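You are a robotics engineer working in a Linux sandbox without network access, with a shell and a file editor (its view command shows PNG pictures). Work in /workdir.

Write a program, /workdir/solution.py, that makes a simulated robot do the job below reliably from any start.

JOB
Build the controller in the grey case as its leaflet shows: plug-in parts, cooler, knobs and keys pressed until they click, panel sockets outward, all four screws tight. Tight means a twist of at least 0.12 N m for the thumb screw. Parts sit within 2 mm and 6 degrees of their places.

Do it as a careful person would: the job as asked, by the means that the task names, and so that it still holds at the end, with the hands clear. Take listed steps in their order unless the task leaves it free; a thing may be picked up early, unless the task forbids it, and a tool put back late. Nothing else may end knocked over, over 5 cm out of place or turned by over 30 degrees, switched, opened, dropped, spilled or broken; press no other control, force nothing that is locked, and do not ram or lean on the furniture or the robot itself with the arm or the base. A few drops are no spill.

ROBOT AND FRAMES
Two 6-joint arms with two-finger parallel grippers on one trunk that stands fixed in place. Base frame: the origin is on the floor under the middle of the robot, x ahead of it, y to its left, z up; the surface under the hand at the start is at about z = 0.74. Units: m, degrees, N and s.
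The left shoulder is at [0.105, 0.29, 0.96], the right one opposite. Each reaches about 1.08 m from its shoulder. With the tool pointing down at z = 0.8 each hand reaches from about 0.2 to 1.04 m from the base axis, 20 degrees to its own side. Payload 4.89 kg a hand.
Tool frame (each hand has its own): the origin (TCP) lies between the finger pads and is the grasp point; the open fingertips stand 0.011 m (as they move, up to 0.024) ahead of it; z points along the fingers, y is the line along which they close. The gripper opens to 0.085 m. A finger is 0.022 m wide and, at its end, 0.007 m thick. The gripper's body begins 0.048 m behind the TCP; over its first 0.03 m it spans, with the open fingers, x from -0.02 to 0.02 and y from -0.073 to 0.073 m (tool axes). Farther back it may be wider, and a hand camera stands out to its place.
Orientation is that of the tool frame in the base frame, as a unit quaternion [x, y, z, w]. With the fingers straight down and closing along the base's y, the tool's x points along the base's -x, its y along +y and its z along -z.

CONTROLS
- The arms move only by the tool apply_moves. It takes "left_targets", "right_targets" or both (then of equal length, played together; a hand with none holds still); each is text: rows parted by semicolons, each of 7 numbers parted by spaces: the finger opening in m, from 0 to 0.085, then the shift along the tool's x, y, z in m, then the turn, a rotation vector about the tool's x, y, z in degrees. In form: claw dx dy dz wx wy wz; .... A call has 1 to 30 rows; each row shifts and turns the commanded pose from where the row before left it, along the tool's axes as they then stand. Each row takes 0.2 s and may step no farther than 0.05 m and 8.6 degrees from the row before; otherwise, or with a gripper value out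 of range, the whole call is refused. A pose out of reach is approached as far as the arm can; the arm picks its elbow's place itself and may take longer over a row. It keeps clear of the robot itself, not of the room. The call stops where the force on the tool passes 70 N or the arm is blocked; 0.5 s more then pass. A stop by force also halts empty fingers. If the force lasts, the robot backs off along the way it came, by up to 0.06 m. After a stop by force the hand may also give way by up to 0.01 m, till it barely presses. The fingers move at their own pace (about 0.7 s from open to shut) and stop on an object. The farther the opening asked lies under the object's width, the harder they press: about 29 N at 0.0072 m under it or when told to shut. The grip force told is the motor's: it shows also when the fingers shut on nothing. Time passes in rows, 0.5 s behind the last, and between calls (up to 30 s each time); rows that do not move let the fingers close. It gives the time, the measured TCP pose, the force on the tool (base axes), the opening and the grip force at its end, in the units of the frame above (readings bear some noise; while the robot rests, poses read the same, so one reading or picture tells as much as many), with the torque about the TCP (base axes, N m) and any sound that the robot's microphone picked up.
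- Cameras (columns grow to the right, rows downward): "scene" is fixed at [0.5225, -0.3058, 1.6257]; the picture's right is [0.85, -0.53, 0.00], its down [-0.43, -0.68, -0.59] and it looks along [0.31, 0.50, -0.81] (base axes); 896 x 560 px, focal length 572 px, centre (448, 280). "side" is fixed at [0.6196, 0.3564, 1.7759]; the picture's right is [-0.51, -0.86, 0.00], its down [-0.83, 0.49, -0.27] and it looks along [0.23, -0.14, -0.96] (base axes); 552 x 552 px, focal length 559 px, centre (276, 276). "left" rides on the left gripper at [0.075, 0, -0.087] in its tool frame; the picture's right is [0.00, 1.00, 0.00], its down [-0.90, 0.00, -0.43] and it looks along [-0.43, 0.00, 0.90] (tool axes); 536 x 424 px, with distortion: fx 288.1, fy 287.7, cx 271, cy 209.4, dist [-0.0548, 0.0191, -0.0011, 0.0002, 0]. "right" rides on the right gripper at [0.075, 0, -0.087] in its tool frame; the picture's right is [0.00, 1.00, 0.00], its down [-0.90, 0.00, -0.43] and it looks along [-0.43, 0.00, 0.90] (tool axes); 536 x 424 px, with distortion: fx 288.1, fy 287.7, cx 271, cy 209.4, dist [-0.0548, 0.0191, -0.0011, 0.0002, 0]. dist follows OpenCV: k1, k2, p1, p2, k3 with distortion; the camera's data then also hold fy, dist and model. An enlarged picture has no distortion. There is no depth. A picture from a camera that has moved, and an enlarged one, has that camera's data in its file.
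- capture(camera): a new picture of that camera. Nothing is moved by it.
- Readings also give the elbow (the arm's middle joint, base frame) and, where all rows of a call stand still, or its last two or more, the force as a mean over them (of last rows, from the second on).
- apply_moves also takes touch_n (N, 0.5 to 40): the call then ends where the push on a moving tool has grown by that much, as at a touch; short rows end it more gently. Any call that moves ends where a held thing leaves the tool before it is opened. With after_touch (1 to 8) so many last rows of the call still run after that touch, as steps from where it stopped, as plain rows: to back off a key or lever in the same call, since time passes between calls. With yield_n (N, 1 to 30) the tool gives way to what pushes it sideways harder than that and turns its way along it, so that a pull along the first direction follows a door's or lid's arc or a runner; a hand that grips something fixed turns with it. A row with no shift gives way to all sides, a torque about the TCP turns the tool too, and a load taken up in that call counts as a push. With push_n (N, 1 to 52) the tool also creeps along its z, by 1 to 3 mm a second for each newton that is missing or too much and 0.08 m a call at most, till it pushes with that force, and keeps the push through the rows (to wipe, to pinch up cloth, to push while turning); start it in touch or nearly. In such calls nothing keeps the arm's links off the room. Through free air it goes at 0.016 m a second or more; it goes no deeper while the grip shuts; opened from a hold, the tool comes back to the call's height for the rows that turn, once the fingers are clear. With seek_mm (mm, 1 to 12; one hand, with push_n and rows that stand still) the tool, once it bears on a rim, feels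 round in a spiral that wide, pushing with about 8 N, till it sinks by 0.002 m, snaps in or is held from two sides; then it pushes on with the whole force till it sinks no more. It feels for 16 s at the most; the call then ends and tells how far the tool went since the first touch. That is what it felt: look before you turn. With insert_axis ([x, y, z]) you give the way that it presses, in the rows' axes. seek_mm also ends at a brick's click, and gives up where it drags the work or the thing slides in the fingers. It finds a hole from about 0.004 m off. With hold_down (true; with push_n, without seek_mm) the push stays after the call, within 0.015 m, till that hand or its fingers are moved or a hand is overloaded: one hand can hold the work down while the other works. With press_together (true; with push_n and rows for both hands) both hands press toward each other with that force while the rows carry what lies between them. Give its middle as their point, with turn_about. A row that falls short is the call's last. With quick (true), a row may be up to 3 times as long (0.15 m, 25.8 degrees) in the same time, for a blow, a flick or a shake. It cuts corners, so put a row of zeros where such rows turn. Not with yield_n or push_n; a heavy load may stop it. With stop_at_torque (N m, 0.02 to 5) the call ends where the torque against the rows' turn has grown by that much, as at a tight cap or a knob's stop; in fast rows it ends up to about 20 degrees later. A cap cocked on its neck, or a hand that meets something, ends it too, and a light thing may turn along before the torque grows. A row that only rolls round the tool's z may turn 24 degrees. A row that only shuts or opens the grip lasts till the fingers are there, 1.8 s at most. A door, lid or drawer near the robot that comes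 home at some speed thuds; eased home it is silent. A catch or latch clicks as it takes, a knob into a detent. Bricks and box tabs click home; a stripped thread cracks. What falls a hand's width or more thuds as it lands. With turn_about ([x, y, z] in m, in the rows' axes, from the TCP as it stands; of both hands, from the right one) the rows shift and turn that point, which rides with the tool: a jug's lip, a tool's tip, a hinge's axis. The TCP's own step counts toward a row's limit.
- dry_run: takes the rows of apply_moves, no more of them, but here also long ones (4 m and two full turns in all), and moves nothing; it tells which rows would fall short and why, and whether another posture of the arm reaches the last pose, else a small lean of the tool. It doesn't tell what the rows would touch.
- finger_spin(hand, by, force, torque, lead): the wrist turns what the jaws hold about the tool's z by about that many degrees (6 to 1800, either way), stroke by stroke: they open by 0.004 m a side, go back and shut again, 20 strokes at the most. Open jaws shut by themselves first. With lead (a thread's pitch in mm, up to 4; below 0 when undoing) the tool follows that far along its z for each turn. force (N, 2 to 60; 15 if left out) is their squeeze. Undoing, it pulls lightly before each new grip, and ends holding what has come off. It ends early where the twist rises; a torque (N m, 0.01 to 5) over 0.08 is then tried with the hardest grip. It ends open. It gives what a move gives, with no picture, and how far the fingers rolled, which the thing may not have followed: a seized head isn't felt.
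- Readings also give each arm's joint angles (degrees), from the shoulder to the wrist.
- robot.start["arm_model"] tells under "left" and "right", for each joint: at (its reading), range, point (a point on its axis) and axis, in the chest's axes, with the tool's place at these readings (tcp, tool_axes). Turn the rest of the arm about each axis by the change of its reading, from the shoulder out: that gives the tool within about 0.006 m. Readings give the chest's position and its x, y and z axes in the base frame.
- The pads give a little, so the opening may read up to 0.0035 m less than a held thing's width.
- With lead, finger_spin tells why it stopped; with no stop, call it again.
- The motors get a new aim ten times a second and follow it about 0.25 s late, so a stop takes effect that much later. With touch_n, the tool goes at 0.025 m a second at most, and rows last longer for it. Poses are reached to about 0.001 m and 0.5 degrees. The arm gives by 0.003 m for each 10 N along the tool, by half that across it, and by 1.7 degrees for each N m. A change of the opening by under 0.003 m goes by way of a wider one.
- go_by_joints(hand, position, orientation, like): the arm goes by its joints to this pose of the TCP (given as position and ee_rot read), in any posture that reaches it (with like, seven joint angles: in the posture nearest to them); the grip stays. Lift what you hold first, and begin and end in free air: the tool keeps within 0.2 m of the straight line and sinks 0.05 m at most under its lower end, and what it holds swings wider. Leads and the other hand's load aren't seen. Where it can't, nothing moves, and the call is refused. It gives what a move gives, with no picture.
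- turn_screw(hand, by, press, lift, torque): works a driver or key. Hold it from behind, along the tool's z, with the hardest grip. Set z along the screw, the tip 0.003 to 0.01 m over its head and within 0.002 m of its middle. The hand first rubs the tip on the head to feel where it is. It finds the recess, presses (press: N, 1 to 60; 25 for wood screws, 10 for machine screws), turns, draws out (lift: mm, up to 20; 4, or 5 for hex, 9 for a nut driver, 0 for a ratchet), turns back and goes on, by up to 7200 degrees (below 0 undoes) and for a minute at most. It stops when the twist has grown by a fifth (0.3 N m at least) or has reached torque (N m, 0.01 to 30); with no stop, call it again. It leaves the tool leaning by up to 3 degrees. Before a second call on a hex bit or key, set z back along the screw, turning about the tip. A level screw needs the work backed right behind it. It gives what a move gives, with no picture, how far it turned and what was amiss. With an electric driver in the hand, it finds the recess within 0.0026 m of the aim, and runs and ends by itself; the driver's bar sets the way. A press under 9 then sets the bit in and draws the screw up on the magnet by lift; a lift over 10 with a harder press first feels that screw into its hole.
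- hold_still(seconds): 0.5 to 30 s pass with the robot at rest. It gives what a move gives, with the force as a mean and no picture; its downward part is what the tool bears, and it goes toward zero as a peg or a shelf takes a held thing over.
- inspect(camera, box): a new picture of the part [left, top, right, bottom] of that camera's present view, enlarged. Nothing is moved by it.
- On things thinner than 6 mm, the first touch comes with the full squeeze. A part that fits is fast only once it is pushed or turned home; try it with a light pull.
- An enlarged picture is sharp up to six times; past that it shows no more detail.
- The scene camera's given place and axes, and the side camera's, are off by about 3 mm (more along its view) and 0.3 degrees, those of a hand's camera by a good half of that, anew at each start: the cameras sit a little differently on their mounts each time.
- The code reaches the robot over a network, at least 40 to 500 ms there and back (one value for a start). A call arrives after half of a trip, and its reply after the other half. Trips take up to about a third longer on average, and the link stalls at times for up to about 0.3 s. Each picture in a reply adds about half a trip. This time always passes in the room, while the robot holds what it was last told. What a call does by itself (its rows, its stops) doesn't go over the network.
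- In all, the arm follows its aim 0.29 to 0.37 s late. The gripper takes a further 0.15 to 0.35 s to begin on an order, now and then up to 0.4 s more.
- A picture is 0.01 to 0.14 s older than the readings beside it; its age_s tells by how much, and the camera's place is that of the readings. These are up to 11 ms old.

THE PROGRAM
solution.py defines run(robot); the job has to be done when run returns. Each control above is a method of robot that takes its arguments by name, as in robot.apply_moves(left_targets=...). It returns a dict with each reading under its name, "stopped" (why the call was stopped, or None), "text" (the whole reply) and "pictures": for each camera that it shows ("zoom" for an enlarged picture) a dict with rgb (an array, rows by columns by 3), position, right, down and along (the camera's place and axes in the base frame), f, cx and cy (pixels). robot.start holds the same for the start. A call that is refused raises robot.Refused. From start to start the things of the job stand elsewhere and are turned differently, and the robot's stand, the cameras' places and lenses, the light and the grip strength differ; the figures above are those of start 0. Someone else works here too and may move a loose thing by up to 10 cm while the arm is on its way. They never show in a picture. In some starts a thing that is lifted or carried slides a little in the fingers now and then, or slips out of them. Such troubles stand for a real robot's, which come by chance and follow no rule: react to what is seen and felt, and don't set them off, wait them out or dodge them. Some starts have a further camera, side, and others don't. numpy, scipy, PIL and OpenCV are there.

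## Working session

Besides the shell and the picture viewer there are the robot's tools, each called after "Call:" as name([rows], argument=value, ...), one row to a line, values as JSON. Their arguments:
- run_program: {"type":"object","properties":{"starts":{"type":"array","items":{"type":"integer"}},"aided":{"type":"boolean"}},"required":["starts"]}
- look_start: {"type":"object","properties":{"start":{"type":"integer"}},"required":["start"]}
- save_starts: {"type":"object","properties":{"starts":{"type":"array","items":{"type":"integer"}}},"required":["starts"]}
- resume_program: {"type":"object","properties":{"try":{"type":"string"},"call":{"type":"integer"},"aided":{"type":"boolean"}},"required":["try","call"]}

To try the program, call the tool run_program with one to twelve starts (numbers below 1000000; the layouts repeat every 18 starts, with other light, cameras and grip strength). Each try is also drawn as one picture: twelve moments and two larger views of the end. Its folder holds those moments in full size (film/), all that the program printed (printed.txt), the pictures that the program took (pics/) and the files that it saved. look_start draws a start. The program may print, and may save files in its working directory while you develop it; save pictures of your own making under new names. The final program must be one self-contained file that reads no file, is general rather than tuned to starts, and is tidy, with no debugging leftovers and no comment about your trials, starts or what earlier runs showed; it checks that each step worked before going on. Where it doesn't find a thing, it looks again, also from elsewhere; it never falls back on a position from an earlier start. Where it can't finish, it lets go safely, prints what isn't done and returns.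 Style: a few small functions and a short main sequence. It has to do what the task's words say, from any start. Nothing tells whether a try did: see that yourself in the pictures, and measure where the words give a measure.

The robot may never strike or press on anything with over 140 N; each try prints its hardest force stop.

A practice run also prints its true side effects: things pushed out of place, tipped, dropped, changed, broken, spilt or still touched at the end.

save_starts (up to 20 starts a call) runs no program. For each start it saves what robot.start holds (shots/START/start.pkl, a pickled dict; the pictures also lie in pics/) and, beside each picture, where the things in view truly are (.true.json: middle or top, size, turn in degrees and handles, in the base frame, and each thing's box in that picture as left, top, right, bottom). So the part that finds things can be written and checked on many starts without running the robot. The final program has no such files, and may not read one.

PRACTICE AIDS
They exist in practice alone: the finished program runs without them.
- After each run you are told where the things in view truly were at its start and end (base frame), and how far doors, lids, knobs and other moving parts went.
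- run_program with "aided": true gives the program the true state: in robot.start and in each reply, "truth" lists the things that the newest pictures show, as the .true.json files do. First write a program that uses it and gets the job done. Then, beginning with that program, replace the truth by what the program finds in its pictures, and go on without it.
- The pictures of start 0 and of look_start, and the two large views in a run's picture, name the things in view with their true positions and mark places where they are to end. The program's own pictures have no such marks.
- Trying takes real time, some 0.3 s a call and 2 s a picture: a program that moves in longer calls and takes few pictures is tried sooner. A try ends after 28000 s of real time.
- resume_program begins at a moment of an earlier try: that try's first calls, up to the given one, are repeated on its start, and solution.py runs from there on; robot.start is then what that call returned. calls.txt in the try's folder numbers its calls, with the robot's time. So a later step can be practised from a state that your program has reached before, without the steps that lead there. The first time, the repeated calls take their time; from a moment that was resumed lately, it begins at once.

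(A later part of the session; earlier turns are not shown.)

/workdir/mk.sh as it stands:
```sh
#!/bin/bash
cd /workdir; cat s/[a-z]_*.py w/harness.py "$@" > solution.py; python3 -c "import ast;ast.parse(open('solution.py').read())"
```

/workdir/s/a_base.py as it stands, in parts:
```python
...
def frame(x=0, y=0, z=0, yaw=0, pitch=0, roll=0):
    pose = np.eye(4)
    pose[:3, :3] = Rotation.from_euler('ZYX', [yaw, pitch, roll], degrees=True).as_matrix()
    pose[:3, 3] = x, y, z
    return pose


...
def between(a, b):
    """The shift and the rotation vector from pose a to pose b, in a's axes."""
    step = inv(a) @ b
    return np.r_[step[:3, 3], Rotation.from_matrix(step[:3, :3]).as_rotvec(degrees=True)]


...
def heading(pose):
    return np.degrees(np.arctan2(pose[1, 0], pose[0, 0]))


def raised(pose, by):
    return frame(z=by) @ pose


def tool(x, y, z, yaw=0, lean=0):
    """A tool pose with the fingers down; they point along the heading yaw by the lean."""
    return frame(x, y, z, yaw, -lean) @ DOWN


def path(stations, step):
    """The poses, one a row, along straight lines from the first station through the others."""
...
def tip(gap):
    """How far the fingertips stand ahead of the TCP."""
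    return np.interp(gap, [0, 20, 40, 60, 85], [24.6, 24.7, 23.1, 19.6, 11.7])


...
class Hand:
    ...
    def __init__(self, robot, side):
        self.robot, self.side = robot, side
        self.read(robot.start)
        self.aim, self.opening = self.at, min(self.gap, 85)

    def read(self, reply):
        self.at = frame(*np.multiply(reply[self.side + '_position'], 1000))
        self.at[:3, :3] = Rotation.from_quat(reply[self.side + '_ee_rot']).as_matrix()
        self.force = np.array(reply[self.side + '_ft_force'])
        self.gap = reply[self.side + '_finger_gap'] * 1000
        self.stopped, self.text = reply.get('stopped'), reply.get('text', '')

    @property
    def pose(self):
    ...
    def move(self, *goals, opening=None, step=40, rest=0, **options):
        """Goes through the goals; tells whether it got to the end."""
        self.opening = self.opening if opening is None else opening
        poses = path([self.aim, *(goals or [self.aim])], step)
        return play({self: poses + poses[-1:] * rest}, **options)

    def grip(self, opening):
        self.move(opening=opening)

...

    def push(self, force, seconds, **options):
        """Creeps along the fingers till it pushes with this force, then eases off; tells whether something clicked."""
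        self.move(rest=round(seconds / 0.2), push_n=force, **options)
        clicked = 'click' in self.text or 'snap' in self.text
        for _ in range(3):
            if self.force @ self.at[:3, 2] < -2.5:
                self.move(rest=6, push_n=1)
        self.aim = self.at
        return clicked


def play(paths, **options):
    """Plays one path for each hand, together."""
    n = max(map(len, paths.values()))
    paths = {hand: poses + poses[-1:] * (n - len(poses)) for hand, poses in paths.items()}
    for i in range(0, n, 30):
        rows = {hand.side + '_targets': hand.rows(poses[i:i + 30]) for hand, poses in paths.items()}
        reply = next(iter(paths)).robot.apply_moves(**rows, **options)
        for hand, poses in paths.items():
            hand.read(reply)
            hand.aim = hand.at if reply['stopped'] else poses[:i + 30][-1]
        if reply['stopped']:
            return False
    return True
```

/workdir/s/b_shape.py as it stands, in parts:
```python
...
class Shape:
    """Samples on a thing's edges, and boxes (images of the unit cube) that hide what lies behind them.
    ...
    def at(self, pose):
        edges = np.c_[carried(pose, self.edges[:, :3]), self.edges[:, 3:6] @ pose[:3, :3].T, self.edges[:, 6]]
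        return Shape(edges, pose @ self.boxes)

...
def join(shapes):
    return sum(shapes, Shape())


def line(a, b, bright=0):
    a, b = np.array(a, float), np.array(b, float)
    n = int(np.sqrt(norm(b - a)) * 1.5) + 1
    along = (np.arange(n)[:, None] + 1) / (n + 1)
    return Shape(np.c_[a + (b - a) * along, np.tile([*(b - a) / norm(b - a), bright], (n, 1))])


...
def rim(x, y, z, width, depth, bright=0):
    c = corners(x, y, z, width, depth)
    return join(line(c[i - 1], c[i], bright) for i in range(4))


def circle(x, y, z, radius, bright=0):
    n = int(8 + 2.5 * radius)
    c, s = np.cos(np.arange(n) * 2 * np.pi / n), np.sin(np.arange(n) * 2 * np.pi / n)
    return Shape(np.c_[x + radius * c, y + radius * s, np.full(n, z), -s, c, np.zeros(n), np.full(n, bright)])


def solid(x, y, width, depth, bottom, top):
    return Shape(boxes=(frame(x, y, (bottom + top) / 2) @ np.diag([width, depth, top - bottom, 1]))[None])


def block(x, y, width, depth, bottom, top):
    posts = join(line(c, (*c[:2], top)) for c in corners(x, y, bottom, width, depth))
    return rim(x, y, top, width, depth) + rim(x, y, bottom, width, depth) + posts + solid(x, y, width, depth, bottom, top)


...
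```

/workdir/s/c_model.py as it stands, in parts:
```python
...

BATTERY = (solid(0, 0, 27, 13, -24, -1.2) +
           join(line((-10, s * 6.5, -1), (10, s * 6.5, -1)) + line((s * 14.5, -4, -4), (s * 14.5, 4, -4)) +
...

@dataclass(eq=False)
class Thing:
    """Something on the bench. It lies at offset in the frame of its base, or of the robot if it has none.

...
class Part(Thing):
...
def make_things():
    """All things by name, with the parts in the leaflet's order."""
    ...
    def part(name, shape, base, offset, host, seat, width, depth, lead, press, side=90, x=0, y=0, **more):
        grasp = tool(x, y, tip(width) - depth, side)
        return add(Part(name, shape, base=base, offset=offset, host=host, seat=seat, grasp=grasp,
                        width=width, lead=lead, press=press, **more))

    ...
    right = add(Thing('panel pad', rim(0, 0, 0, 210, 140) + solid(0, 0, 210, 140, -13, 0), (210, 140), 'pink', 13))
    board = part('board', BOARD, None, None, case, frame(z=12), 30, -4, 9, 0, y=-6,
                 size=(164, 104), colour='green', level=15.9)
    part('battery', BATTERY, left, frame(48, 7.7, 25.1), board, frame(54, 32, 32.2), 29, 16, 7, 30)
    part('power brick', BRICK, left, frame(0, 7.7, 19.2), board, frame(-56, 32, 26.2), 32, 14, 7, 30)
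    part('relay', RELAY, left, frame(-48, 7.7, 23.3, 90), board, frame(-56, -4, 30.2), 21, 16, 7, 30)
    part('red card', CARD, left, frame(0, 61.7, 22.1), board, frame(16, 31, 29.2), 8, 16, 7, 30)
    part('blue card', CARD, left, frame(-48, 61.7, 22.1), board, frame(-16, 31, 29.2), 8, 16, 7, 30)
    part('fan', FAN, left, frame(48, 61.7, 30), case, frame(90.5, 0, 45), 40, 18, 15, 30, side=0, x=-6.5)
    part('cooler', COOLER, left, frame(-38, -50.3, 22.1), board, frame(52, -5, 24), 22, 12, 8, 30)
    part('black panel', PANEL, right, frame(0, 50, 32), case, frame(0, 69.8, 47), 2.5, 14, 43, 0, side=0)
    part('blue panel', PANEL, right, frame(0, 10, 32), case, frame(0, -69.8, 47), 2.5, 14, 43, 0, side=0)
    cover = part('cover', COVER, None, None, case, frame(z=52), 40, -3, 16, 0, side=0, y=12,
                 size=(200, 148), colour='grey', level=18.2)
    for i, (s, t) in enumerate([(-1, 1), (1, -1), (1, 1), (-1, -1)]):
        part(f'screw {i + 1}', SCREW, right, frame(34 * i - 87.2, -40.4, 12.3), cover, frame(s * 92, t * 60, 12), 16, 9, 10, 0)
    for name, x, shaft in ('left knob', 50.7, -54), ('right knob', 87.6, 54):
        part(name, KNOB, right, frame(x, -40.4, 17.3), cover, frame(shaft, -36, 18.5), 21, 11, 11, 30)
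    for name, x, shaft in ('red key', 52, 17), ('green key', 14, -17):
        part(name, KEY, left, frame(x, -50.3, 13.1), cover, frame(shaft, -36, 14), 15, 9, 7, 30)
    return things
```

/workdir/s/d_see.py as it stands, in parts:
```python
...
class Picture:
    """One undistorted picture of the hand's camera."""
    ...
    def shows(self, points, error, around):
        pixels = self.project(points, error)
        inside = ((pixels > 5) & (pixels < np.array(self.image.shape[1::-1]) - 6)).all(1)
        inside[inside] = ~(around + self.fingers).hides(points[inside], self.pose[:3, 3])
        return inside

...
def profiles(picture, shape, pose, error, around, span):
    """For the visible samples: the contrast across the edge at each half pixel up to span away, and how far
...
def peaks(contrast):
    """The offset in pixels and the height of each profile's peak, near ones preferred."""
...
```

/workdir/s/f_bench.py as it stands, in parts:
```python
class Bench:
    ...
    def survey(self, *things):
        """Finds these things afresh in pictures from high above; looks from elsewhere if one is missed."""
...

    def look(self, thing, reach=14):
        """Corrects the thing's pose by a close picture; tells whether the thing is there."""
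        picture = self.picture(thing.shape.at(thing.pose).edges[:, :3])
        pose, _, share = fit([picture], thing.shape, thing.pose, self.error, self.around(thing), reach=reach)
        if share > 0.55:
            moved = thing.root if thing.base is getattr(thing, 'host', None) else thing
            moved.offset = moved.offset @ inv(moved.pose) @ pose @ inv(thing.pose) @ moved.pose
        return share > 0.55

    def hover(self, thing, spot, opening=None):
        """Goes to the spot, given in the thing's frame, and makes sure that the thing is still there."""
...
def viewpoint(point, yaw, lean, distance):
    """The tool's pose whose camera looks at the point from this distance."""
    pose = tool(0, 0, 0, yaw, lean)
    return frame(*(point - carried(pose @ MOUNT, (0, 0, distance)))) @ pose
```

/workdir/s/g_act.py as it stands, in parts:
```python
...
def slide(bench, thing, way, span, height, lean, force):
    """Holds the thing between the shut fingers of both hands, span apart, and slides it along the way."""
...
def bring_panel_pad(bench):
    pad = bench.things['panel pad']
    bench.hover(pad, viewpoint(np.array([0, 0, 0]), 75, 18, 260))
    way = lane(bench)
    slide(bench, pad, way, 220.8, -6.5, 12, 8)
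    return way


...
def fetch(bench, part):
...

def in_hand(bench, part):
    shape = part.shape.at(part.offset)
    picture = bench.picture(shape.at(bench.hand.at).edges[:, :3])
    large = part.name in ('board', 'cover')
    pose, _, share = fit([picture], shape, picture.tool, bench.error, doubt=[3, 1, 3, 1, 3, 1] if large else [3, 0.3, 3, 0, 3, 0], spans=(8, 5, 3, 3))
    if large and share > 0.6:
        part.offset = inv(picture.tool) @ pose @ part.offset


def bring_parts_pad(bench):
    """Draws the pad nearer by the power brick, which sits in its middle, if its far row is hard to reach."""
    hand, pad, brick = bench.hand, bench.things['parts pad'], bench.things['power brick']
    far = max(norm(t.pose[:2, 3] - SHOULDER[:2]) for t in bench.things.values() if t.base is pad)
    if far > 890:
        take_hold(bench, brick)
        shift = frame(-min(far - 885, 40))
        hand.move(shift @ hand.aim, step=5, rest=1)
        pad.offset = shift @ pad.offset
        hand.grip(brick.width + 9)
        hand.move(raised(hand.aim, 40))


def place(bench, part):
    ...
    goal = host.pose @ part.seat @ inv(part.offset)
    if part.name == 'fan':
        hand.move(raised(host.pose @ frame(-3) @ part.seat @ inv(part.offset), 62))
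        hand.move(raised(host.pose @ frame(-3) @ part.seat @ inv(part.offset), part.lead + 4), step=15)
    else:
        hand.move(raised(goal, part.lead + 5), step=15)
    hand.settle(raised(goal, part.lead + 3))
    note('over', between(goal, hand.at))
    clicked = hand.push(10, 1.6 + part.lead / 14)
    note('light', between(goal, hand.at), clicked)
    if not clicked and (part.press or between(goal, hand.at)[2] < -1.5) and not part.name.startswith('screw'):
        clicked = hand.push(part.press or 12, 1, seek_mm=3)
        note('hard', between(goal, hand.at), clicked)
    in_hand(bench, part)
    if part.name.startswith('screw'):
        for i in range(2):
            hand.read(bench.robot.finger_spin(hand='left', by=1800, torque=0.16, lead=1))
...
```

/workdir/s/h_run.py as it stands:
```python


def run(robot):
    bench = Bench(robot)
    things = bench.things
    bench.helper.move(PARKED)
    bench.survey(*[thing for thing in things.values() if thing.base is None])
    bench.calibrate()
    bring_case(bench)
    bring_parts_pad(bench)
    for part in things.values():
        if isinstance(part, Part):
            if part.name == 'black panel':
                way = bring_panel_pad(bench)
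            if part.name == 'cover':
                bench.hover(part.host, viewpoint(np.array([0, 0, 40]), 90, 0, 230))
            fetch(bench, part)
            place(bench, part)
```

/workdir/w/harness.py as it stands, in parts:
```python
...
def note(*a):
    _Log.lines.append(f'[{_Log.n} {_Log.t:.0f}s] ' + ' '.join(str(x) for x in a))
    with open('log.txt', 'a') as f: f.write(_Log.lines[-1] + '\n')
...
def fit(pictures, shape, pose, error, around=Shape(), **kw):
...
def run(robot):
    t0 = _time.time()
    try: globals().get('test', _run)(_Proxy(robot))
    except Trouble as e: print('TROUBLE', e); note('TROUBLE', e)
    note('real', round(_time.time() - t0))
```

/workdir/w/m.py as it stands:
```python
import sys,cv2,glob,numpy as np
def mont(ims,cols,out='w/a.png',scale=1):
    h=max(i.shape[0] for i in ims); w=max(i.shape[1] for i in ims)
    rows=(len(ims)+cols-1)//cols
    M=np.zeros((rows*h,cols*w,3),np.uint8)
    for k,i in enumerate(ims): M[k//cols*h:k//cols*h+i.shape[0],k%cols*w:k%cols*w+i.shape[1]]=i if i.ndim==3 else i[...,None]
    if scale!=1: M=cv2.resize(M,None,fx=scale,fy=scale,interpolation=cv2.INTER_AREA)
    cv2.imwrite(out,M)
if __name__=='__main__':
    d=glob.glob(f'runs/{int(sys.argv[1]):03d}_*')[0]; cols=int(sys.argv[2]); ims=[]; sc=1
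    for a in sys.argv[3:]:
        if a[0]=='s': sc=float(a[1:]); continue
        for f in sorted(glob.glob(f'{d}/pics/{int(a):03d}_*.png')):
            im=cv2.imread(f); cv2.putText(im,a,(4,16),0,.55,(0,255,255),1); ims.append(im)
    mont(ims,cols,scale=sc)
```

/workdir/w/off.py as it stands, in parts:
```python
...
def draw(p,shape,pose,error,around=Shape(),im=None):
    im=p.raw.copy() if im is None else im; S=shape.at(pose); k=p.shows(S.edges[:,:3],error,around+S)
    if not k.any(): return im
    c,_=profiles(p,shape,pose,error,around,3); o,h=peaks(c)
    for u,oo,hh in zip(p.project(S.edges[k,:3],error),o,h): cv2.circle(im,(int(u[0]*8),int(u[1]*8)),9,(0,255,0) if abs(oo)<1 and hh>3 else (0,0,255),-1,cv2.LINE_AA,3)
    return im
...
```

View /workdir/w/v.png

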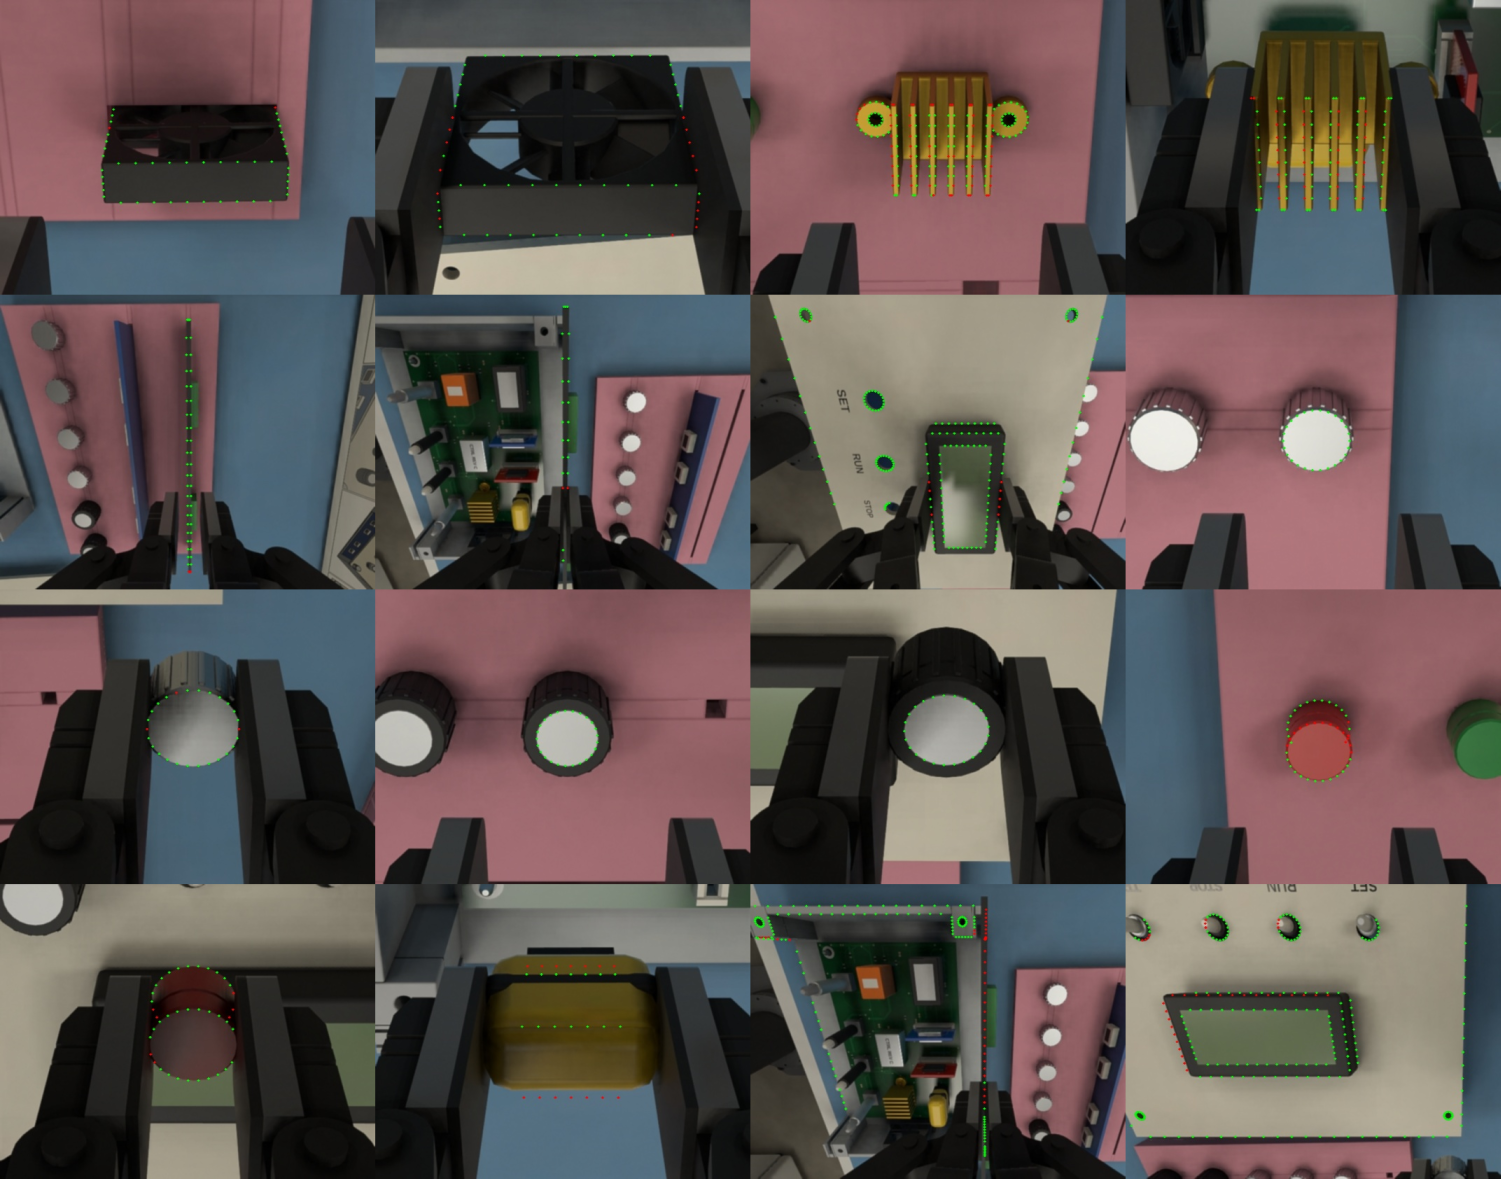

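```bash
cd /workdir; cat > w/dat.py <<'EOF'
from off import *
import pickle,re
def entries(d):
    """(step, part, who, call, picture, record) for every fit of a run."""
    cams={}
    for f in glob.glob(d+'/pics/*_zoom.json'): cams[int(os.path.basename(f).split('_')[0])]=f
    step=part=None
    for l in open(d+'/log.txt'):
        m=re.match(r'\[(\d+) \d+s\] == (\w+) ?(.*)',l)
        if m: step,part=m[2],m[3].strip()
        m=re.match(r'\[(\d+) \d+s\] +fit (\w+)',l)
        if m and m[2]!='find':
            n=int(m[1]); r=pickle.load(open(f'{d}/fit{n:04d}_{m[2]}.pkl','rb'))
            def load(r=r,n=n):
                for k in sorted(cams,key=lambda k:abs(k-n)):
                    data=json.load(open(cams[k]))
                    if norm(np.array(data['position'])*1e3-r['cam'][-1][:3,3])<.01 and k>=n: break
                data['rgb']=cv2.imread(cams[k][:-4]+'png')[...,::-1]; p=Picture(data,r['gap']); p.raw=data['rgb'][...,::-1].copy(); return p
            yield step,part,m[2],n,load,r
def pfit(P,model,par,err,fixed=(),spans=(10,7,5,3,3)):
    names=[k for k in par if k not in fixed]; x=np.array([par[k] for k in names],float); x0=x.copy()
    class A(dict): __getattr__=dict.__getitem__
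    ev=lambda x,i:model(A({**par,**dict(zip(names,x))}),i)
    for span in spans:
        J=[];O=[];H=[]
        for i,p in enumerate(P):
            S=ev(x,i); D=[]
            for e in np.eye(len(x)):
                for h in(1e-3,-1e-3):
                    s=ev(x+e*h,i)
                    if len(s.edges)==len(S.edges): break
                D.append((s.edges[:,:3]-S.edges[:,:3])/h)
            D=np.array(D); k=p.shows(S.edges[:,:3],err,S)
            if not k.any(): continue
            c,r=profiles(p,S,np.eye(4),err,Shape(),span); o,h=peaks(c)
            J.append(np.einsum('nj,pnj->np',r[:,:3],D[:,k])); O.append(o); H.append(h)
        J,O,H=map(np.concatenate,(J,O,H)); st=np.zeros(len(x))
        for _ in range(8):
            w=np.clip(H/6-.3,0,1)/(1+((O-J@st)*5/span)**2); N=J.T*w
            st=np.linalg.solve(N@J+.1*np.eye(len(x)),N@O-.1*(x-x0))
        x=x+st
    return dict(zip(names,x)),[ev(x,i) for i in range(len(P))],np.mean(abs(O-J@st)<1)
def table(R):
    for k in R[0]:
        v=np.array([r[k] for r in R]); print(f'{k}={np.median(v):.2f}({np.std(v):.2f})',end=' ')
    print()
EOF
ls w/keep/018/20/pics | sed -n '9,16p'; grep -n 'fit ' w/keep/018/20/log.txt | sed -n '7,10p' | cut -c1-50
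cat > w/o5.py <<'EOF'
from dat import *
M={
'battery':(lambda q:solid(0,0,27,13,-23,-1.6)+join(line((-9,s*q.a,-1),(9,s*q.a,-1))+line((s*q.w,-4,-4),(s*q.w,4,-4))+line((-9,s*7.7,q.b0),(9,s*7.7,q.b0))+line((-9,s*7.7,q.b1),(9,s*7.7,q.b1))+line((-9,s*q.a,q.b2),(9,s*q.a,q.b2)) for s in(1,-1)),dict(a=6.6,w=14.5,b0=-14.5,b1=-17,b2=-24),('z',)),
'power brick':(lambda q:block(0,0,q.w,q.d,q.b,0)+rim(0,0,0,q.lw,q.lh,1),dict(w=31.5,d=19.5,b=-19,lw=23.9,lh=12.9),()),
'relay':(lambda q:block(0,0,q.w,q.d,q.b,0)+rim(0,0,0,q.lw,q.lh,1),dict(w=20.5,d=15.3,b=-23,lw=6,lh=10),()),
'red card':(lambda q:block(0,0,q.w,q.d,q.b,0)+solid(0,0,8,20,-16,-6),dict(w=2.4,d=35.7,b=-22),()),
'blue card':(lambda q:block(0,0,q.w,q.d,q.b,0)+solid(0,0,8,20,-16,-6),dict(w=2.4,d=35.7,b=-22),()),
'fan':(lambda q:block(0,0,q.w,q.d,-28,0),dict(w=9.6,d=39.6),()),
'cooler':(lambda q:join(rim((i-2.5)*q.p,0,0,q.t,q.d,1) for i in range(6))+solid(0,0,22,22,-22,-.5)+line((-10,-q.d/2,-22),(10,-q.d/2,-22))+join(circle(s*q.e,0,q.ez,q.er)+circle(s*q.e,0,q.ez,q.ei,-1) for s in(1,-1)),dict(p=4.15,t=1.2,d=22,e=16,ez=-17.7,er=4.55,ei=1.7),()),
'screw 2':(lambda q:circle(0,0,0,q.r)+solid(0,0,11,11,-12,-.3),dict(r=7.4),()),
'screw 3':(lambda q:circle(0,0,0,q.r)+solid(0,0,11,11,-12,-.3),dict(r=7.4),()),
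'left knob':(lambda q:circle(0,0,0,q.r,1)+solid(0,0,15,15,-17,-.8),dict(r=6.8),()),
'right knob':(lambda q:circle(0,0,0,q.r,1)+solid(0,0,15,15,-17,-.8),dict(r=6.8),()),
'red key':(lambda q:circle(0,0,0,q.r)+circle(0,0,q.b,q.r2)+solid(0,0,11,11,-13,-.3),dict(r=7.25,r2=7.4,b=-13),()),
'green key':(lambda q:circle(0,0,0,q.r)+circle(0,0,q.b,q.r2)+solid(0,0,11,11,-13,-.3),dict(r=7.25,r2=7.4,b=-13),()),
}
ims=[]
E={s:list(entries(f'/workdir/w/keep/018/{s}')) for s in (4,6,20)}
for name,(f,par,fx) in M.items():
    R=[]
    for s in E:
        e=[x for x in E[s] if x[:2]==('fetch',name)]; A,B=e[1],e[2]; r=A[5]; P=[A[4](),B[4]()]
        pose,_,_=fit(P[:1],Shape(r['edges'],r['boxes']),r['pose'],r['error'],reach=14)
        g=make_things()[name].grasp
        def model(q,i): return f(q).at(pose@frame(q.x,q.y,q.z,q.yaw)@g@frame(0,q.sh*i)@inv(g))
        o,S,sh=pfit(P,model,dict(x=0,y=0,z=0,yaw=0,sh=0,**par),r['error'],fx); o['share']=sh; R.append(o)
        if s==6: ims+=[draw(p,S_,np.eye(4),r['error']) for p,S_ in zip(P,S)]
    print(name,end=': '); table(R)
mont(ims[:4]+ims[10:14]+ims[-4:],4,'/workdir/w/v.png',.65)
EOF
cd w; python3 o5.py
```

```text
003_zoom.json
003_zoom.png
006_zoom.json
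006_zoom.png
009_zoom.json
009_zoom.png
012_zoom.json
012_zoom.png
22:[15 33s]   fit calibrate [ 0.82 -1.43 -0.03  0.
25:[17 39s]   fit look [ 2.28  0.54  0.    0.    0
46:[28 67s]   fit look [ 2.    0.24  0.    0.    0
47:[29 67s]   fit look [-0.04  0.09  0.    0.    0
battery: x=-0.21(0.23) y=0.14(0.68) yaw=-0.08(0.93) sh=-0.48(0.90) a=6.71(0.84) w=14.20(0.03) b0=-13.50(2.36) b1=-19.52(0.78) b2=-25.25(0.76) share=0.82(0.06) 
power brick: x=-0.01(0.00) y=0.03(0.18) z=-0.12(0.37) yaw=0.27(0.15) sh=0.01(0.47) w=31.73(0.09) d=18.86(0.06) b=-19.27(0.11) lw=23.88(0.03) lh=12.92(0.01) share=0.93(0.05) 
relay: x=0.01(0.01) y=0.25(0.30) z=-0.51(0.64) yaw=0.17(0.38) sh=0.40(0.49) w=20.80(0.08) d=14.99(0.09) b=-23.22(0.23) lw=5.91(0.02) lh=9.94(0.07) share=0.90(0.01) 
red card: x=0.01(0.02) y=0.13(0.64) z=-0.26(1.38) yaw=-0.04(0.13) sh=0.22(0.66) w=2.39(0.10) d=35.69(0.31) b=-22.17(0.18) share=0.84(0.07) 
blue card: x=-0.02(0.02) y=0.23(0.87) z=-0.37(1.73) yaw=0.17(0.13) sh=0.53(0.18) w=2.39(0.06) d=35.74(0.38) b=-22.23(0.31) share=0.85(0.06) 
fan: x=0.25(0.10) y=-0.01(0.01) z=-0.36(0.15) yaw=0.17(0.15) sh=-0.35(0.39) w=9.79(0.05) d=39.84(0.08) share=0.80(0.03) 
cooler: x=-0.00(0.02) y=0.08(0.26) z=0.01(0.73) yaw=0.07(0.08) sh=0.11(0.48) p=4.10(0.02) t=0.95(0.09) d=21.51(0.05) e=15.97(0.07) ez=-17.82(0.06) er=4.43(0.02) ei=1.74(0.02) share=0.90(0.07) 
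screw 2: x=0.00(0.01) y=0.12(0.20) z=-0.24(0.44) yaw=-0.06(0.09) sh=-0.48(0.12) r=7.49(0.02) share=0.96(0.00) 
screw 3: x=0.00(0.00) y=0.02(0.19) z=-0.04(0.40) yaw=0.03(0.05) sh=-0.04(0.54) r=7.47(0.02) share=0.98(0.08) 
left knob: x=-0.00(0.00) y=0.16(0.19) z=-0.32(0.40) yaw=0.01(0.11) sh=0.75(0.57) r=6.84(0.01) share=0.98(0.01) 
right knob: x=0.00(0.01) y=-0.36(0.18) z=0.80(0.38) yaw=-0.16(0.06) sh=0.68(0.12) r=6.80(0.01) share=0.98(0.14) 
red key: x=-0.04(0.01) y=0.28(0.39) z=-0.47(0.68) yaw=-0.03(0.18) sh=-1.03(1.22) r=7.06(0.07) r2=7.59(0.09) b=-12.45(0.15) share=0.83(0.07) 
green key: x=-0.01(0.04) y=-0.36(0.42) z=0.67(0.83) yaw=0.09(0.32) sh=-0.56(0.67) r=6.98(0.06) r2=7.51(0.06) b=-12.46(0.13) share=0.83(0.01) 
```

View /workdir/w/v.png

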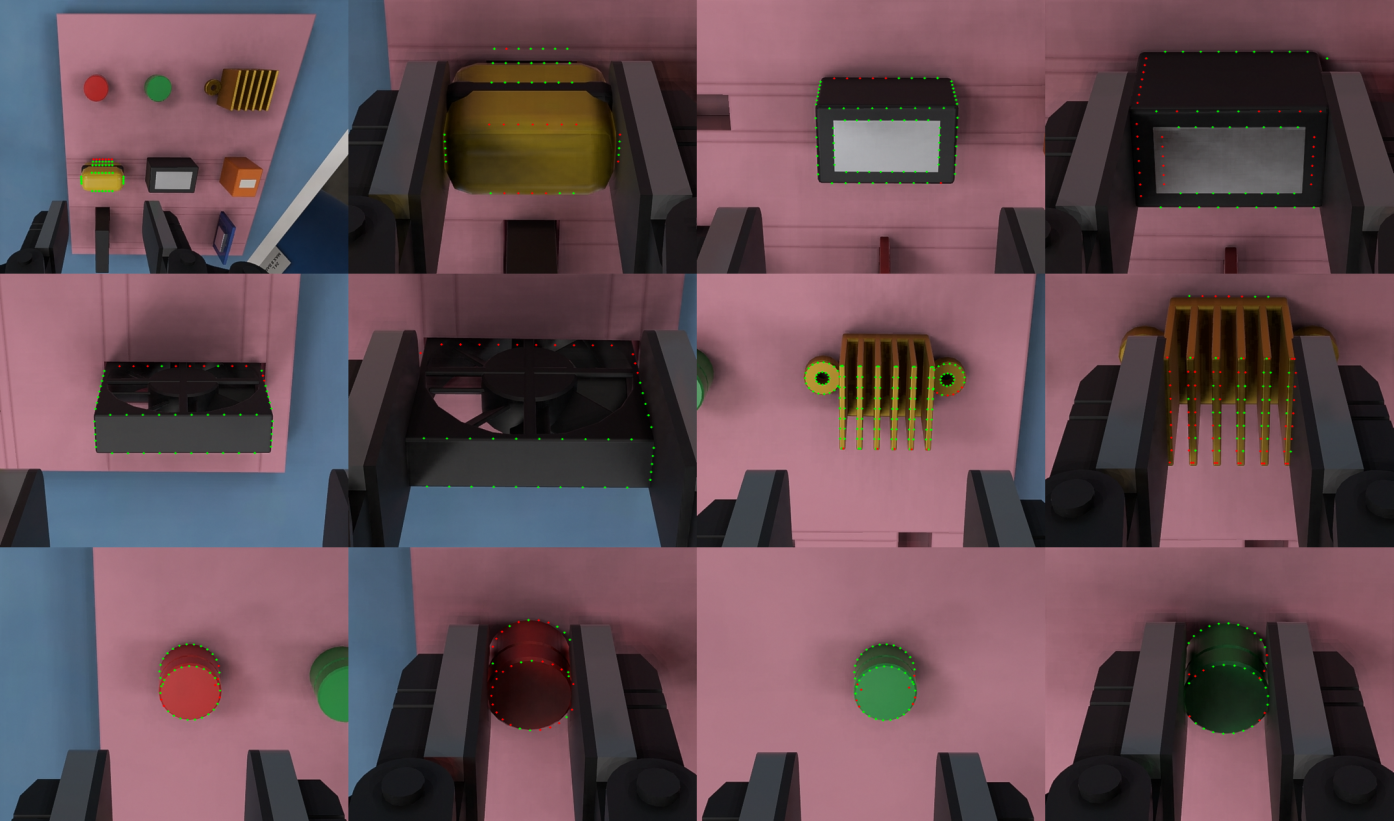

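```bash
cd /workdir; for s in 4 6 20; do cp runs/018_start$s/calls.txt w/keep/018/$s/; done; python3 - <<'EOF'
s=open('w/dat.py').read()
i=s.index("    cams={}"); j=s.index("    step=part=None")
s=s[:i]+"""    files=sorted(glob.glob(d+'/pics/*_zoom.json'),key=lambda f:int(os.path.basename(f).split('_')[0]))
    cams=dict(zip([int(l.split()[0]) for l in open(d+'/calls.txt') if 'inspect' in l],files))
"""+s[j:]
i=s.index("                for k in sorted(cams"); j=s.index("                data['rgb']")
s=s[:i]+"                k=n; data=json.load(open(cams[k])); assert norm(np.array(data['position'])*1e3-r['cam'][-1][:3,3])<.01\n"+s[j:]
open('w/dat.py','w').write(s)
s=open('w/o5.py').read()
s=s.replace("line((-9,s*q.a,-1),(9,s*q.a,-1))+line((s*q.w,-4,-4),(s*q.w,4,-4))+line((-9,s*7.7,q.b0),(9,s*7.7,q.b0))+line((-9,s*7.7,q.b1),(9,s*7.7,q.b1))+line((-9,s*q.a,q.b2),(9,s*q.a,q.b2)) for s in(1,-1)),dict(a=6.6,w=14.5,b0=-14.5,b1=-17,b2=-24)",
"line((s*q.w,-4,-4),(s*q.w,4,-4)) for s in(1,-1))+line((-9,q.a,-1),(9,q.a,-1))+line((-9,-7.7,q.b0),(9,-7.7,q.b0),1)+line((-9,-7.7,q.b1),(9,-7.7,q.b1),-1)+line((-9,-6.6,q.b2),(9,-6.6,q.b2)),dict(a=6.6,w=14.2,b0=-11.5,b1=-13.7,b2=-21.5)")
s=s.replace("pose,_,_=fit(P[:1],Shape(r['edges'],r['boxes']),r['pose'],r['error'],reach=14)","pose,_,_=fit(P[:1],f(type('A',(),par)),r['pose'],r['error'],reach=14)")
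s=s.replace("dict(x=0,y=0,z=0,yaw=0,sh=0,**par),r['error'],fx)","dict(x=0,y=0,z=0,yaw=0,sh=between(pose@g,P[1].tool)[1],**par),r['error'],fx,(7,5,3,3))")
s=s.replace("if s==6: ims","if s==6 or name=='battery': ims").replace("ims[:4]+ims[10:14]+ims[-4:]","ims[:8]")
open('w/o5.py','w').write(s)
EOF
cd w; python3 o5.py
```

```text
battery: x=0.01(0.08) y=0.36(0.65) yaw=0.03(0.39) sh=-0.44(0.99) a=5.34(0.76) w=14.18(0.07) b0=-11.93(1.60) b1=-14.56(1.62) b2=-23.12(1.53) share=0.89(0.08) 
power brick: x=-0.01(0.01) y=0.04(0.18) z=-0.12(0.37) yaw=0.27(0.17) sh=-0.22(0.92) w=31.73(0.09) d=18.86(0.06) b=-19.27(0.11) lw=23.89(0.05) lh=12.93(0.01) share=0.93(0.03) 
relay: x=0.01(0.01) y=0.25(0.30) z=-0.51(0.66) yaw=0.12(0.38) sh=0.40(0.49) w=20.80(0.07) d=14.99(0.07) b=-23.22(0.24) lw=5.91(0.03) lh=9.94(0.07) share=0.86(0.02) 
red card: x=0.01(0.00) y=0.13(0.17) z=-0.25(0.30) yaw=-0.04(0.03) sh=-0.52(0.60) w=2.39(0.04) d=35.70(0.02) b=-22.18(0.26) share=0.91(0.04) 
blue card: x=-0.02(0.02) y=0.23(0.48) z=-0.37(0.84) yaw=0.16(0.17) sh=0.39(0.93) w=2.39(0.04) d=35.76(0.06) b=-22.23(0.58) share=0.88(0.03) 
fan: x=0.24(0.09) y=0.00(0.01) z=-0.36(0.15) yaw=0.09(0.11) sh=0.09(0.76) w=9.79(0.05) d=39.80(0.06) share=0.84(0.01) 
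cooler: x=-0.00(0.02) y=0.13(0.29) z=-0.01(0.81) yaw=0.08(0.08) sh=0.11(0.48) p=4.10(0.03) t=0.95(0.09) d=21.51(0.07) e=15.97(0.08) ez=-17.82(0.04) er=4.43(0.02) ei=1.74(0.02) share=0.90(0.08) 
screw 2: x=0.00(0.01) y=0.12(0.21) z=-0.24(0.44) yaw=0.01(0.05) sh=-0.48(0.14) r=7.49(0.02) share=0.96(0.01) 
screw 3: x=0.00(0.00) y=0.02(0.18) z=-0.05(0.40) yaw=0.00(0.03) sh=-0.03(0.55) r=7.47(0.02) share=0.98(0.06) 
left knob: x=0.00(0.00) y=0.32(0.23) z=-0.66(0.47) yaw=-0.00(0.10) sh=0.75(0.52) r=6.85(0.02) share=0.96(0.01) 
right knob: x=-0.00(0.01) y=0.03(0.21) z=-0.05(0.43) yaw=-0.07(0.26) sh=0.48(1.18) r=6.82(0.01) share=0.98(0.02) 
red key: x=-0.04(0.01) y=0.27(0.39) z=-0.56(0.68) yaw=0.10(0.56) sh=-1.04(1.54) r=7.07(0.05) r2=7.57(0.06) b=-12.50(0.11) share=0.86(0.02) 
green key: x=-0.00(0.04) y=-0.32(0.39) z=0.79(0.78) yaw=0.10(0.15) sh=-0.55(0.63) r=7.03(0.05) r2=7.52(0.07) b=-12.62(0.25) share=0.80(0.04) 
```

View /workdir/w/v.png

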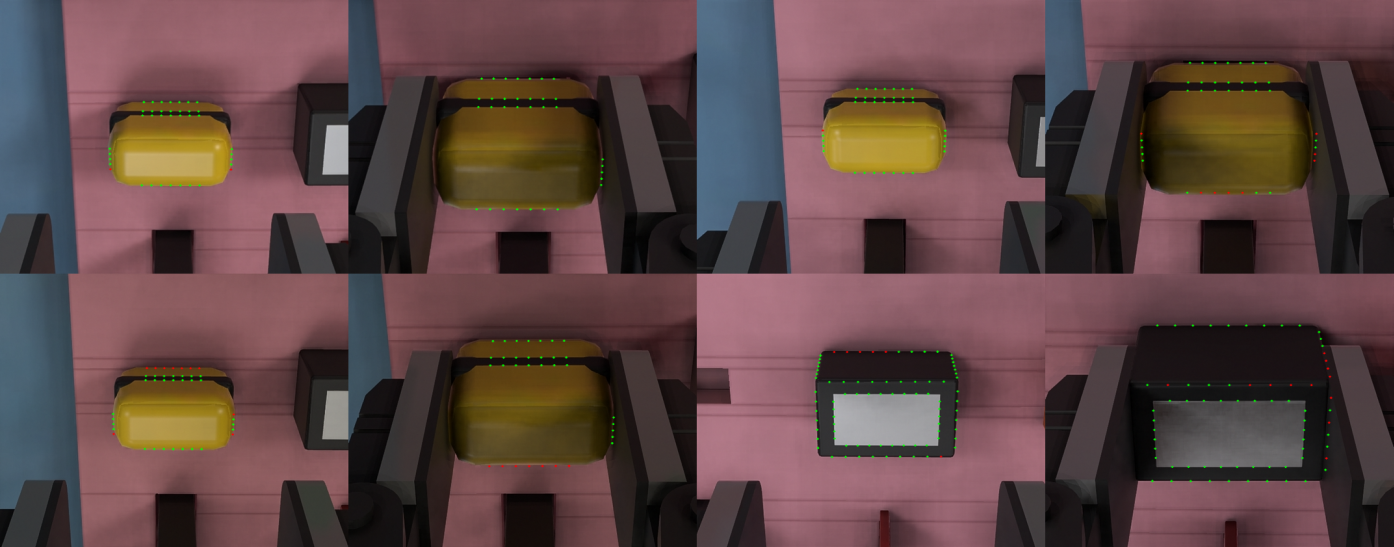

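```bash
cd /workdir/w; python3 - <<'EOF'
s=open('o5.py').read()
s=s.replace("        g=make_things()","        if name=='battery': pose=r['pose']; fx=('z','y','yaw')\n        g=make_things()").replace("for name,(f,par,fx) in M.items():","for name,(f,par,fx) in list(M.items())[:1]:").replace("R.append(o)","R.append(o); print({k:round(v,2) for k,v in o.items()})").replace("(7,5,3,3)","(12,7,5,3,3)").replace("a=6.6,w=14.2,b0=-11.5,b1=-13.7,b2=-21.5","a=5.8,w=14.2,b0=-11.5,b1=-14,b2=-22.7")
exec(s)
EOF
for s in 4 6 20; do awk '/== fetch/{n=$0;k=0} /fit look/{k++; if(k==2 && n) {sub(/.*fetch/,"",n); sub(/.*look/,""); print n,$0}} /== place/{n=""}' keep/018/$s/log.txt; done | tr -s ' ' | sort | cut -c1-70 | paste - - - | cut -c1-200
```

```text
{'x': np.float64(0.55), 'sh': np.float64(-1.59), 'a': np.float64(6.33), 'w': np.float64(13.76), 'b0': np.float64(-10.4), 'b1': np.float64(-13.0), 'b2': np.float64(-21.59), 'share': np.float64(0.72)}
{'x': np.float64(0.06), 'sh': np.float64(-1.22), 'a': np.float64(6.11), 'w': np.float64(14.08), 'b0': np.float64(-9.89), 'b1': np.float64(-12.49), 'b2': np.float64(-21.7), 'share': np.float64(0.7)}
{'x': np.float64(0.93), 'sh': np.float64(1.55), 'a': np.float64(5.78), 'w': np.float64(14.0), 'b0': np.float64(-11.11), 'b1': np.float64(-13.72), 'b2': np.float64(-22.12), 'share': np.float64(0.58)}
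battery: x=0.55(0.36) sh=-1.22(1.40) a=6.11(0.22) w=14.00(0.14) b0=-10.40(0.50) b1=-13.00(0.51) b2=-21.70(0.23) share=0.70(0.06) 
 battery [ 1.19 0.18 0. 0. 0. -1.71] 0.45 	 battery [-0.04 2.31 0. 0. 0. 0.19] 0.42 	 battery [0.86 2.35 0. 0. 0. 0.36] 0.53 
 black panel [ 0.75 0.09 0. 0. 0. -0. ] 0.94 	 black panel [ 0.9 -0.11 0. 0. 0. 0.04] 0.77 	 black panel [0.77 0.42 0. 0. 0. 0.08] 0.90 
 blue card [-0.04 0.82 0. 0. 0. 0.03] 0.93 	 blue card [-0.05 -0.09 0. 0. 0. -0.12] 0.93 	 blue card [-0.06 0.69 0. 0. 0. 0.16] 0.95 
 blue panel [ 0.81 0.77 0. 0. 0. -0.05] 0.94 	 blue panel [ 0.83 0.99 0. 0. 0. -0.01] 0.94 	 blue panel [ 0.84 0.81 0. 0. 0. -0.02] 0.89 
 cooler [ 0.25 1.07 0. 0. 0. -0.17] 0.70 	 cooler [ 0.27 1.01 0. 0. 0. -0.39] 0.65 	 cooler [-0.21 0.38 0. 0. 0. -0.32] 0.84 
 fan [-0.27 0.85 0. 0. 0. 0.09] 0.96 	 fan [-0.44 0.91 0. 0. 0. 0.34] 0.96 	 fan [-0.7 -0.38 0. 0. 0. 0.48] 0.85 
 green key [-0.09 0.45 0. 0. 0. 0. ] 0.51 	 green key [0.08 1.23 0. 0. 0. 0. ] 0.59 	 green key [0.11 1.14 0. 0. 0. 0. ] 0.64 
 left knob [ 0.43 0.29 0. 0. 0. -0.01] 1.00 	 left knob [ 0.66 0.65 0. 0. 0. -0.01] 1.00 	 left knob [ 0.7 0.34 0. 0. 0. -0.01] 1.00 
 power brick [ 0.08 -0.79 0. 0. 0. -0.04] 0.82 	 power brick [ 0.67 -0.66 0. 0. 0. 0.28] 0.82 	 power brick [-0.05 0.01 0. 0. 0. 0.07] 0.84 
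 red card [ 0.03 0.57 0. 0. 0. -0.17] 0.88 	 red card [-0.04 0.6 0. 0. 0. -0.04] 0.86 	 red card [-0.12 0.23 0. 0. 0. 0.24] 0.92 
 red key [-0.31 0.35 0. 0. 0. 0. ] 0.57 	 red key [0.05 0.8 0. 0. 0. 0. ] 0.77 	 red key [0.09 1.33 0. 0. 0. 0. ] 0.64 
 relay [ 1.04 -0.03 0. 0. 0. 0.04] 0.76 	 relay [ 1.21 -0.26 0. 0. 0. 0.18] 0.85 	 relay [0.17 0.35 0. 0. 0. 0.17] 0.81 
 right knob [ 0.57 0.31 0. 0. 0. -0.01] 1.00 	 right knob [ 1.02 0.23 0. 0. 0. -0.01] 1.00 	 right knob [ 1.21 0.27 0. 0. 0. -0.01] 1.00 
 screw 1 [ 0.17 0.38 0. 0. 0. -0.01] 1.00 	 screw 1 [ 0.19 0.19 0. 0. 0. -0.01] 1.00 	 screw 1 [ 0.24 0.35 0. 0. 0. -0.01] 1.00 
 screw 2 [ 0.18 0.15 0. 0. 0. -0.01] 1.00 	 screw 2 [ 0.47 0.25 0. 0. 0. -0.01] 1.00 	 screw 2 [ 0.73 0.47 0. 0. 0. -0.01] 1.00 
 screw 3 [ 0.16 0.26 0. 0. 0. -0.01] 1.00 	 screw 3 [ 0.25 0.25 0. 0. 0. -0.01] 1.00 	 screw 3 [ 0.46 0.3 0. 0. 0. -0.01] 1.00 
 screw 4 [ 0.06 0.21 0. 0. 0. -0.01] 1.00 	 screw 4 [ 0.31 0.22 0. 0. 0. -0.01] 1.00 	 screw 4 [ 0.52 0.34 0. 0. 0. -0.01] 1.00 
```

```bash
cd /workdir; cat > w/ed.py <<'EOF'
def sub(p,a,b,new):
    p='/workdir/'+p; s=open(p).read(); i=s.index(a); j=s.index(b,i) if b else len(s); open(p,'w').write(s[:i]+new+s[j:])
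def rep(p,a,new,n=1):
    p='/workdir/'+p; s=open(p).read(); assert a in s,a; assert n==0 or s.count(a)==n,(a,s.count(a)); open(p,'w').write(s.replace(a,new))
EOF
python3 - <<'EOF'
import sys; sys.path.insert(0,'/workdir/w')
from ed import *
sub('s/c_model.py',"BATTERY =","PANEL =",'''BATTERY = (solid(0, 0, 27, 11, -21, -1.6) + line((-9, 6.1, -1), (9, 6.1, -1)) + line((-9, -6.6, -21.7), (9, -6.6, -21.7)) +
           line((-9, -7.7, -10.4), (9, -7.7, -10.4), 1) + line((-9, -7.7, -13), (9, -7.7, -13), -1) +
           join(line((s * 14.2, -4, -4), (s * 14.2, 4, -4)) + line((s * 14.4, -4, -11.5), (s * 14.4, 4, -11.5)) for s in (1, -1)))
BRICK = block(0, 0, 31.7, 18.9, -19.3, 0) + rim(0, 0, 0, 23.9, 12.9, 1)
RELAY = block(0, 0, 20.8, 15, -23.2, 0) + rim(0, 0, 0, 5.9, 9.9, 1)
CARD = block(0, 0, 2.4, 35.7, -22.2, 0) + solid(0, 0, 8, 20, -16, -6)
FAN = block(0, 0, 9.8, 39.8, -40, 0)
COOLER = (join(rim(4.1 * i - 10.25, 0, 0, 1, 21.5, 1) for i in range(6)) + solid(0, 0, 22, 22, -22, -0.5) +
          join(circle(s * 16, 0, -17.8, 4.43) + circle(s * 16, 0, -17.8, 1.74, -1) for s in (1, -1)))
''')
sub('s/c_model.py',"SCREW =","\n\n@dataclass",'''SCREW = circle(0, 0, 0, 7.48) + solid(0, 0, 11, 11, -12, -0.3)
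KNOB = circle(0, 0, 0, 6.83, 1) + solid(0, 0, 15, 15, -17, -0.8)
KEY = circle(0, 0, 0, 7.05) + circle(0, 0, -12.5, 7.55) + solid(0, 0, 12, 12, -13, -0.3)
''')
rep('s/c_model.py',"40, 18, 15, 30, side=0","40, 18, 15, 0, side=0")
rep('s/c_model.py',"frame(0, 50, 32)","frame(0.8, 50.2, 32)"); rep('s/c_model.py',"frame(0, 10, 32)","frame(0.8, 10.8, 32)")
rep('s/c_model.py',"frame(x, -50.3, 13.1)","frame(x, -50, 13.1)"); rep('s/c_model.py',"frame(-38, -50.3, 22.1)","frame(-38, -50, 22.1)")
rep('s/a_base.py',"        self.robot, self.side = robot, side\n","        self.robot, self.side, self.clicks = robot, side, 0\n")
rep('s/a_base.py',"reply.get('text', '')\n","reply.get('text', '')\n        self.clicks += 'snap' in self.text.partition('heard')[2] or 'click' in self.text.partition('heard')[2]\n")
sub('s/a_base.py',"    def push(","def play(",'''    def push(self, force, goal, **options):
        """Creeps along the fingers with this force till it gets no farther, then eases off.

        Gives how far it stays short of the goal.
        """
        for _ in range(5):
            before, clicks = self.at, self.clicks
            self.move(rest=9, push_n=force, **options)
            if options or self.clicks > clicks or between(before, self.at)[2] < 0.5 or between(goal, self.at)[2] > 2:
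                break
        for _ in range(3):
            if self.force @ self.at[:3, 2] < -3:
                self.move(rest=7, push_n=1)
        self.aim = self.at
        return between(self.at, goal)[2]


''')
sub('s/g_act.py',"def in_hand(","def bring_parts_pad",'''def in_hand(bench, part):
    shape = part.shape.at(part.offset)
    picture = bench.picture(shape.at(bench.hand.at).edges[:, :3])
    large = part.name in ('board', 'cover')
    doubt = [3, 1, 3, 1, 3, 1] if large else [1, 1, 0, 0, 0, 0]
    pose, _, share = fit([picture], shape, picture.tool, bench.error, doubt=doubt, spans=(10, 7, 5, 3, 3))
    if share > 0.6:
        part.offset = inv(picture.tool) @ pose @ part.offset


''')
sub('s/g_act.py',"    clicked = hand.push(10",None,'''    clicks = hand.clicks
    short = hand.push(10, goal)
    note('light', between(goal, hand.at), hand.clicks - clicks)
    if short > max(part.lead - 2, 5) or (not part.press and short > (6 if part.name.startswith('screw') else 2)):
        short = hand.push(12, goal, seek_mm=3)
        note('seek', between(goal, hand.at), hand.clicks - clicks)
    for force in 15, 20:
        if part.press and hand.clicks == clicks:
            short = hand.push(force, goal)
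            note('hard', force, between(goal, hand.at), hand.clicks - clicks)
    if part.name.startswith('screw'):
        for i in range(5):
            hand.read(bench.robot.finger_spin(hand='left', by=1800, torque=0.18, lead=0.7))
            hand.aim = hand.at
            note('spin', between(goal, hand.at))
            if hand.stopped:
                break
    part.base, part.offset = host, part.seat
    hand.grip(part.width + 8)
    if part.press and hand.clicks == clicks:
        top = part.pose @ frame(*part.grasp[:2, 3]) @ tool(0, 0, tip(0), heading(part.grasp) + 180)
        hand.move(raised(top, 12), rest=1)
        hand.grip(0)
        hand.push(35, top)
        note('top', between(top, hand.at), hand.clicks - clicks)
    hand.move(raised(hand.aim, 50), rest=1)
    bench.look(part)
''')
sub('s/h_run.py',"    bring_parts_pad(bench)",None,'''    for part in things.values():
        if isinstance(part, Part):
            if part.name == 'power brick':
                bring_parts_pad(bench)
            if part.name == 'black panel':
                way = bring_panel_pad(bench)
            if part.name == 'cover':
                bench.hover(part.host, viewpoint(np.array([0, 0, 40]), 90, 0, 230))
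            fetch(bench, part)
            place(bench, part)
    pad = things['panel pad']
    bench.hover(pad, viewpoint(np.array([0, 0, 0]), 75, 18, 260))
    slide(bench, pad, way[::-1], 220.8, -6.5, 12, 8)
    bench.survey(pad)
    note('pad', between(way[0], pad.pose))
''')
rep('s/f_bench.py',"""    def look(self, thing, reach=14):""","""    def look(self, thing, reach=14):""")
EOF
./mk.sh
```

```text
(no output)
```

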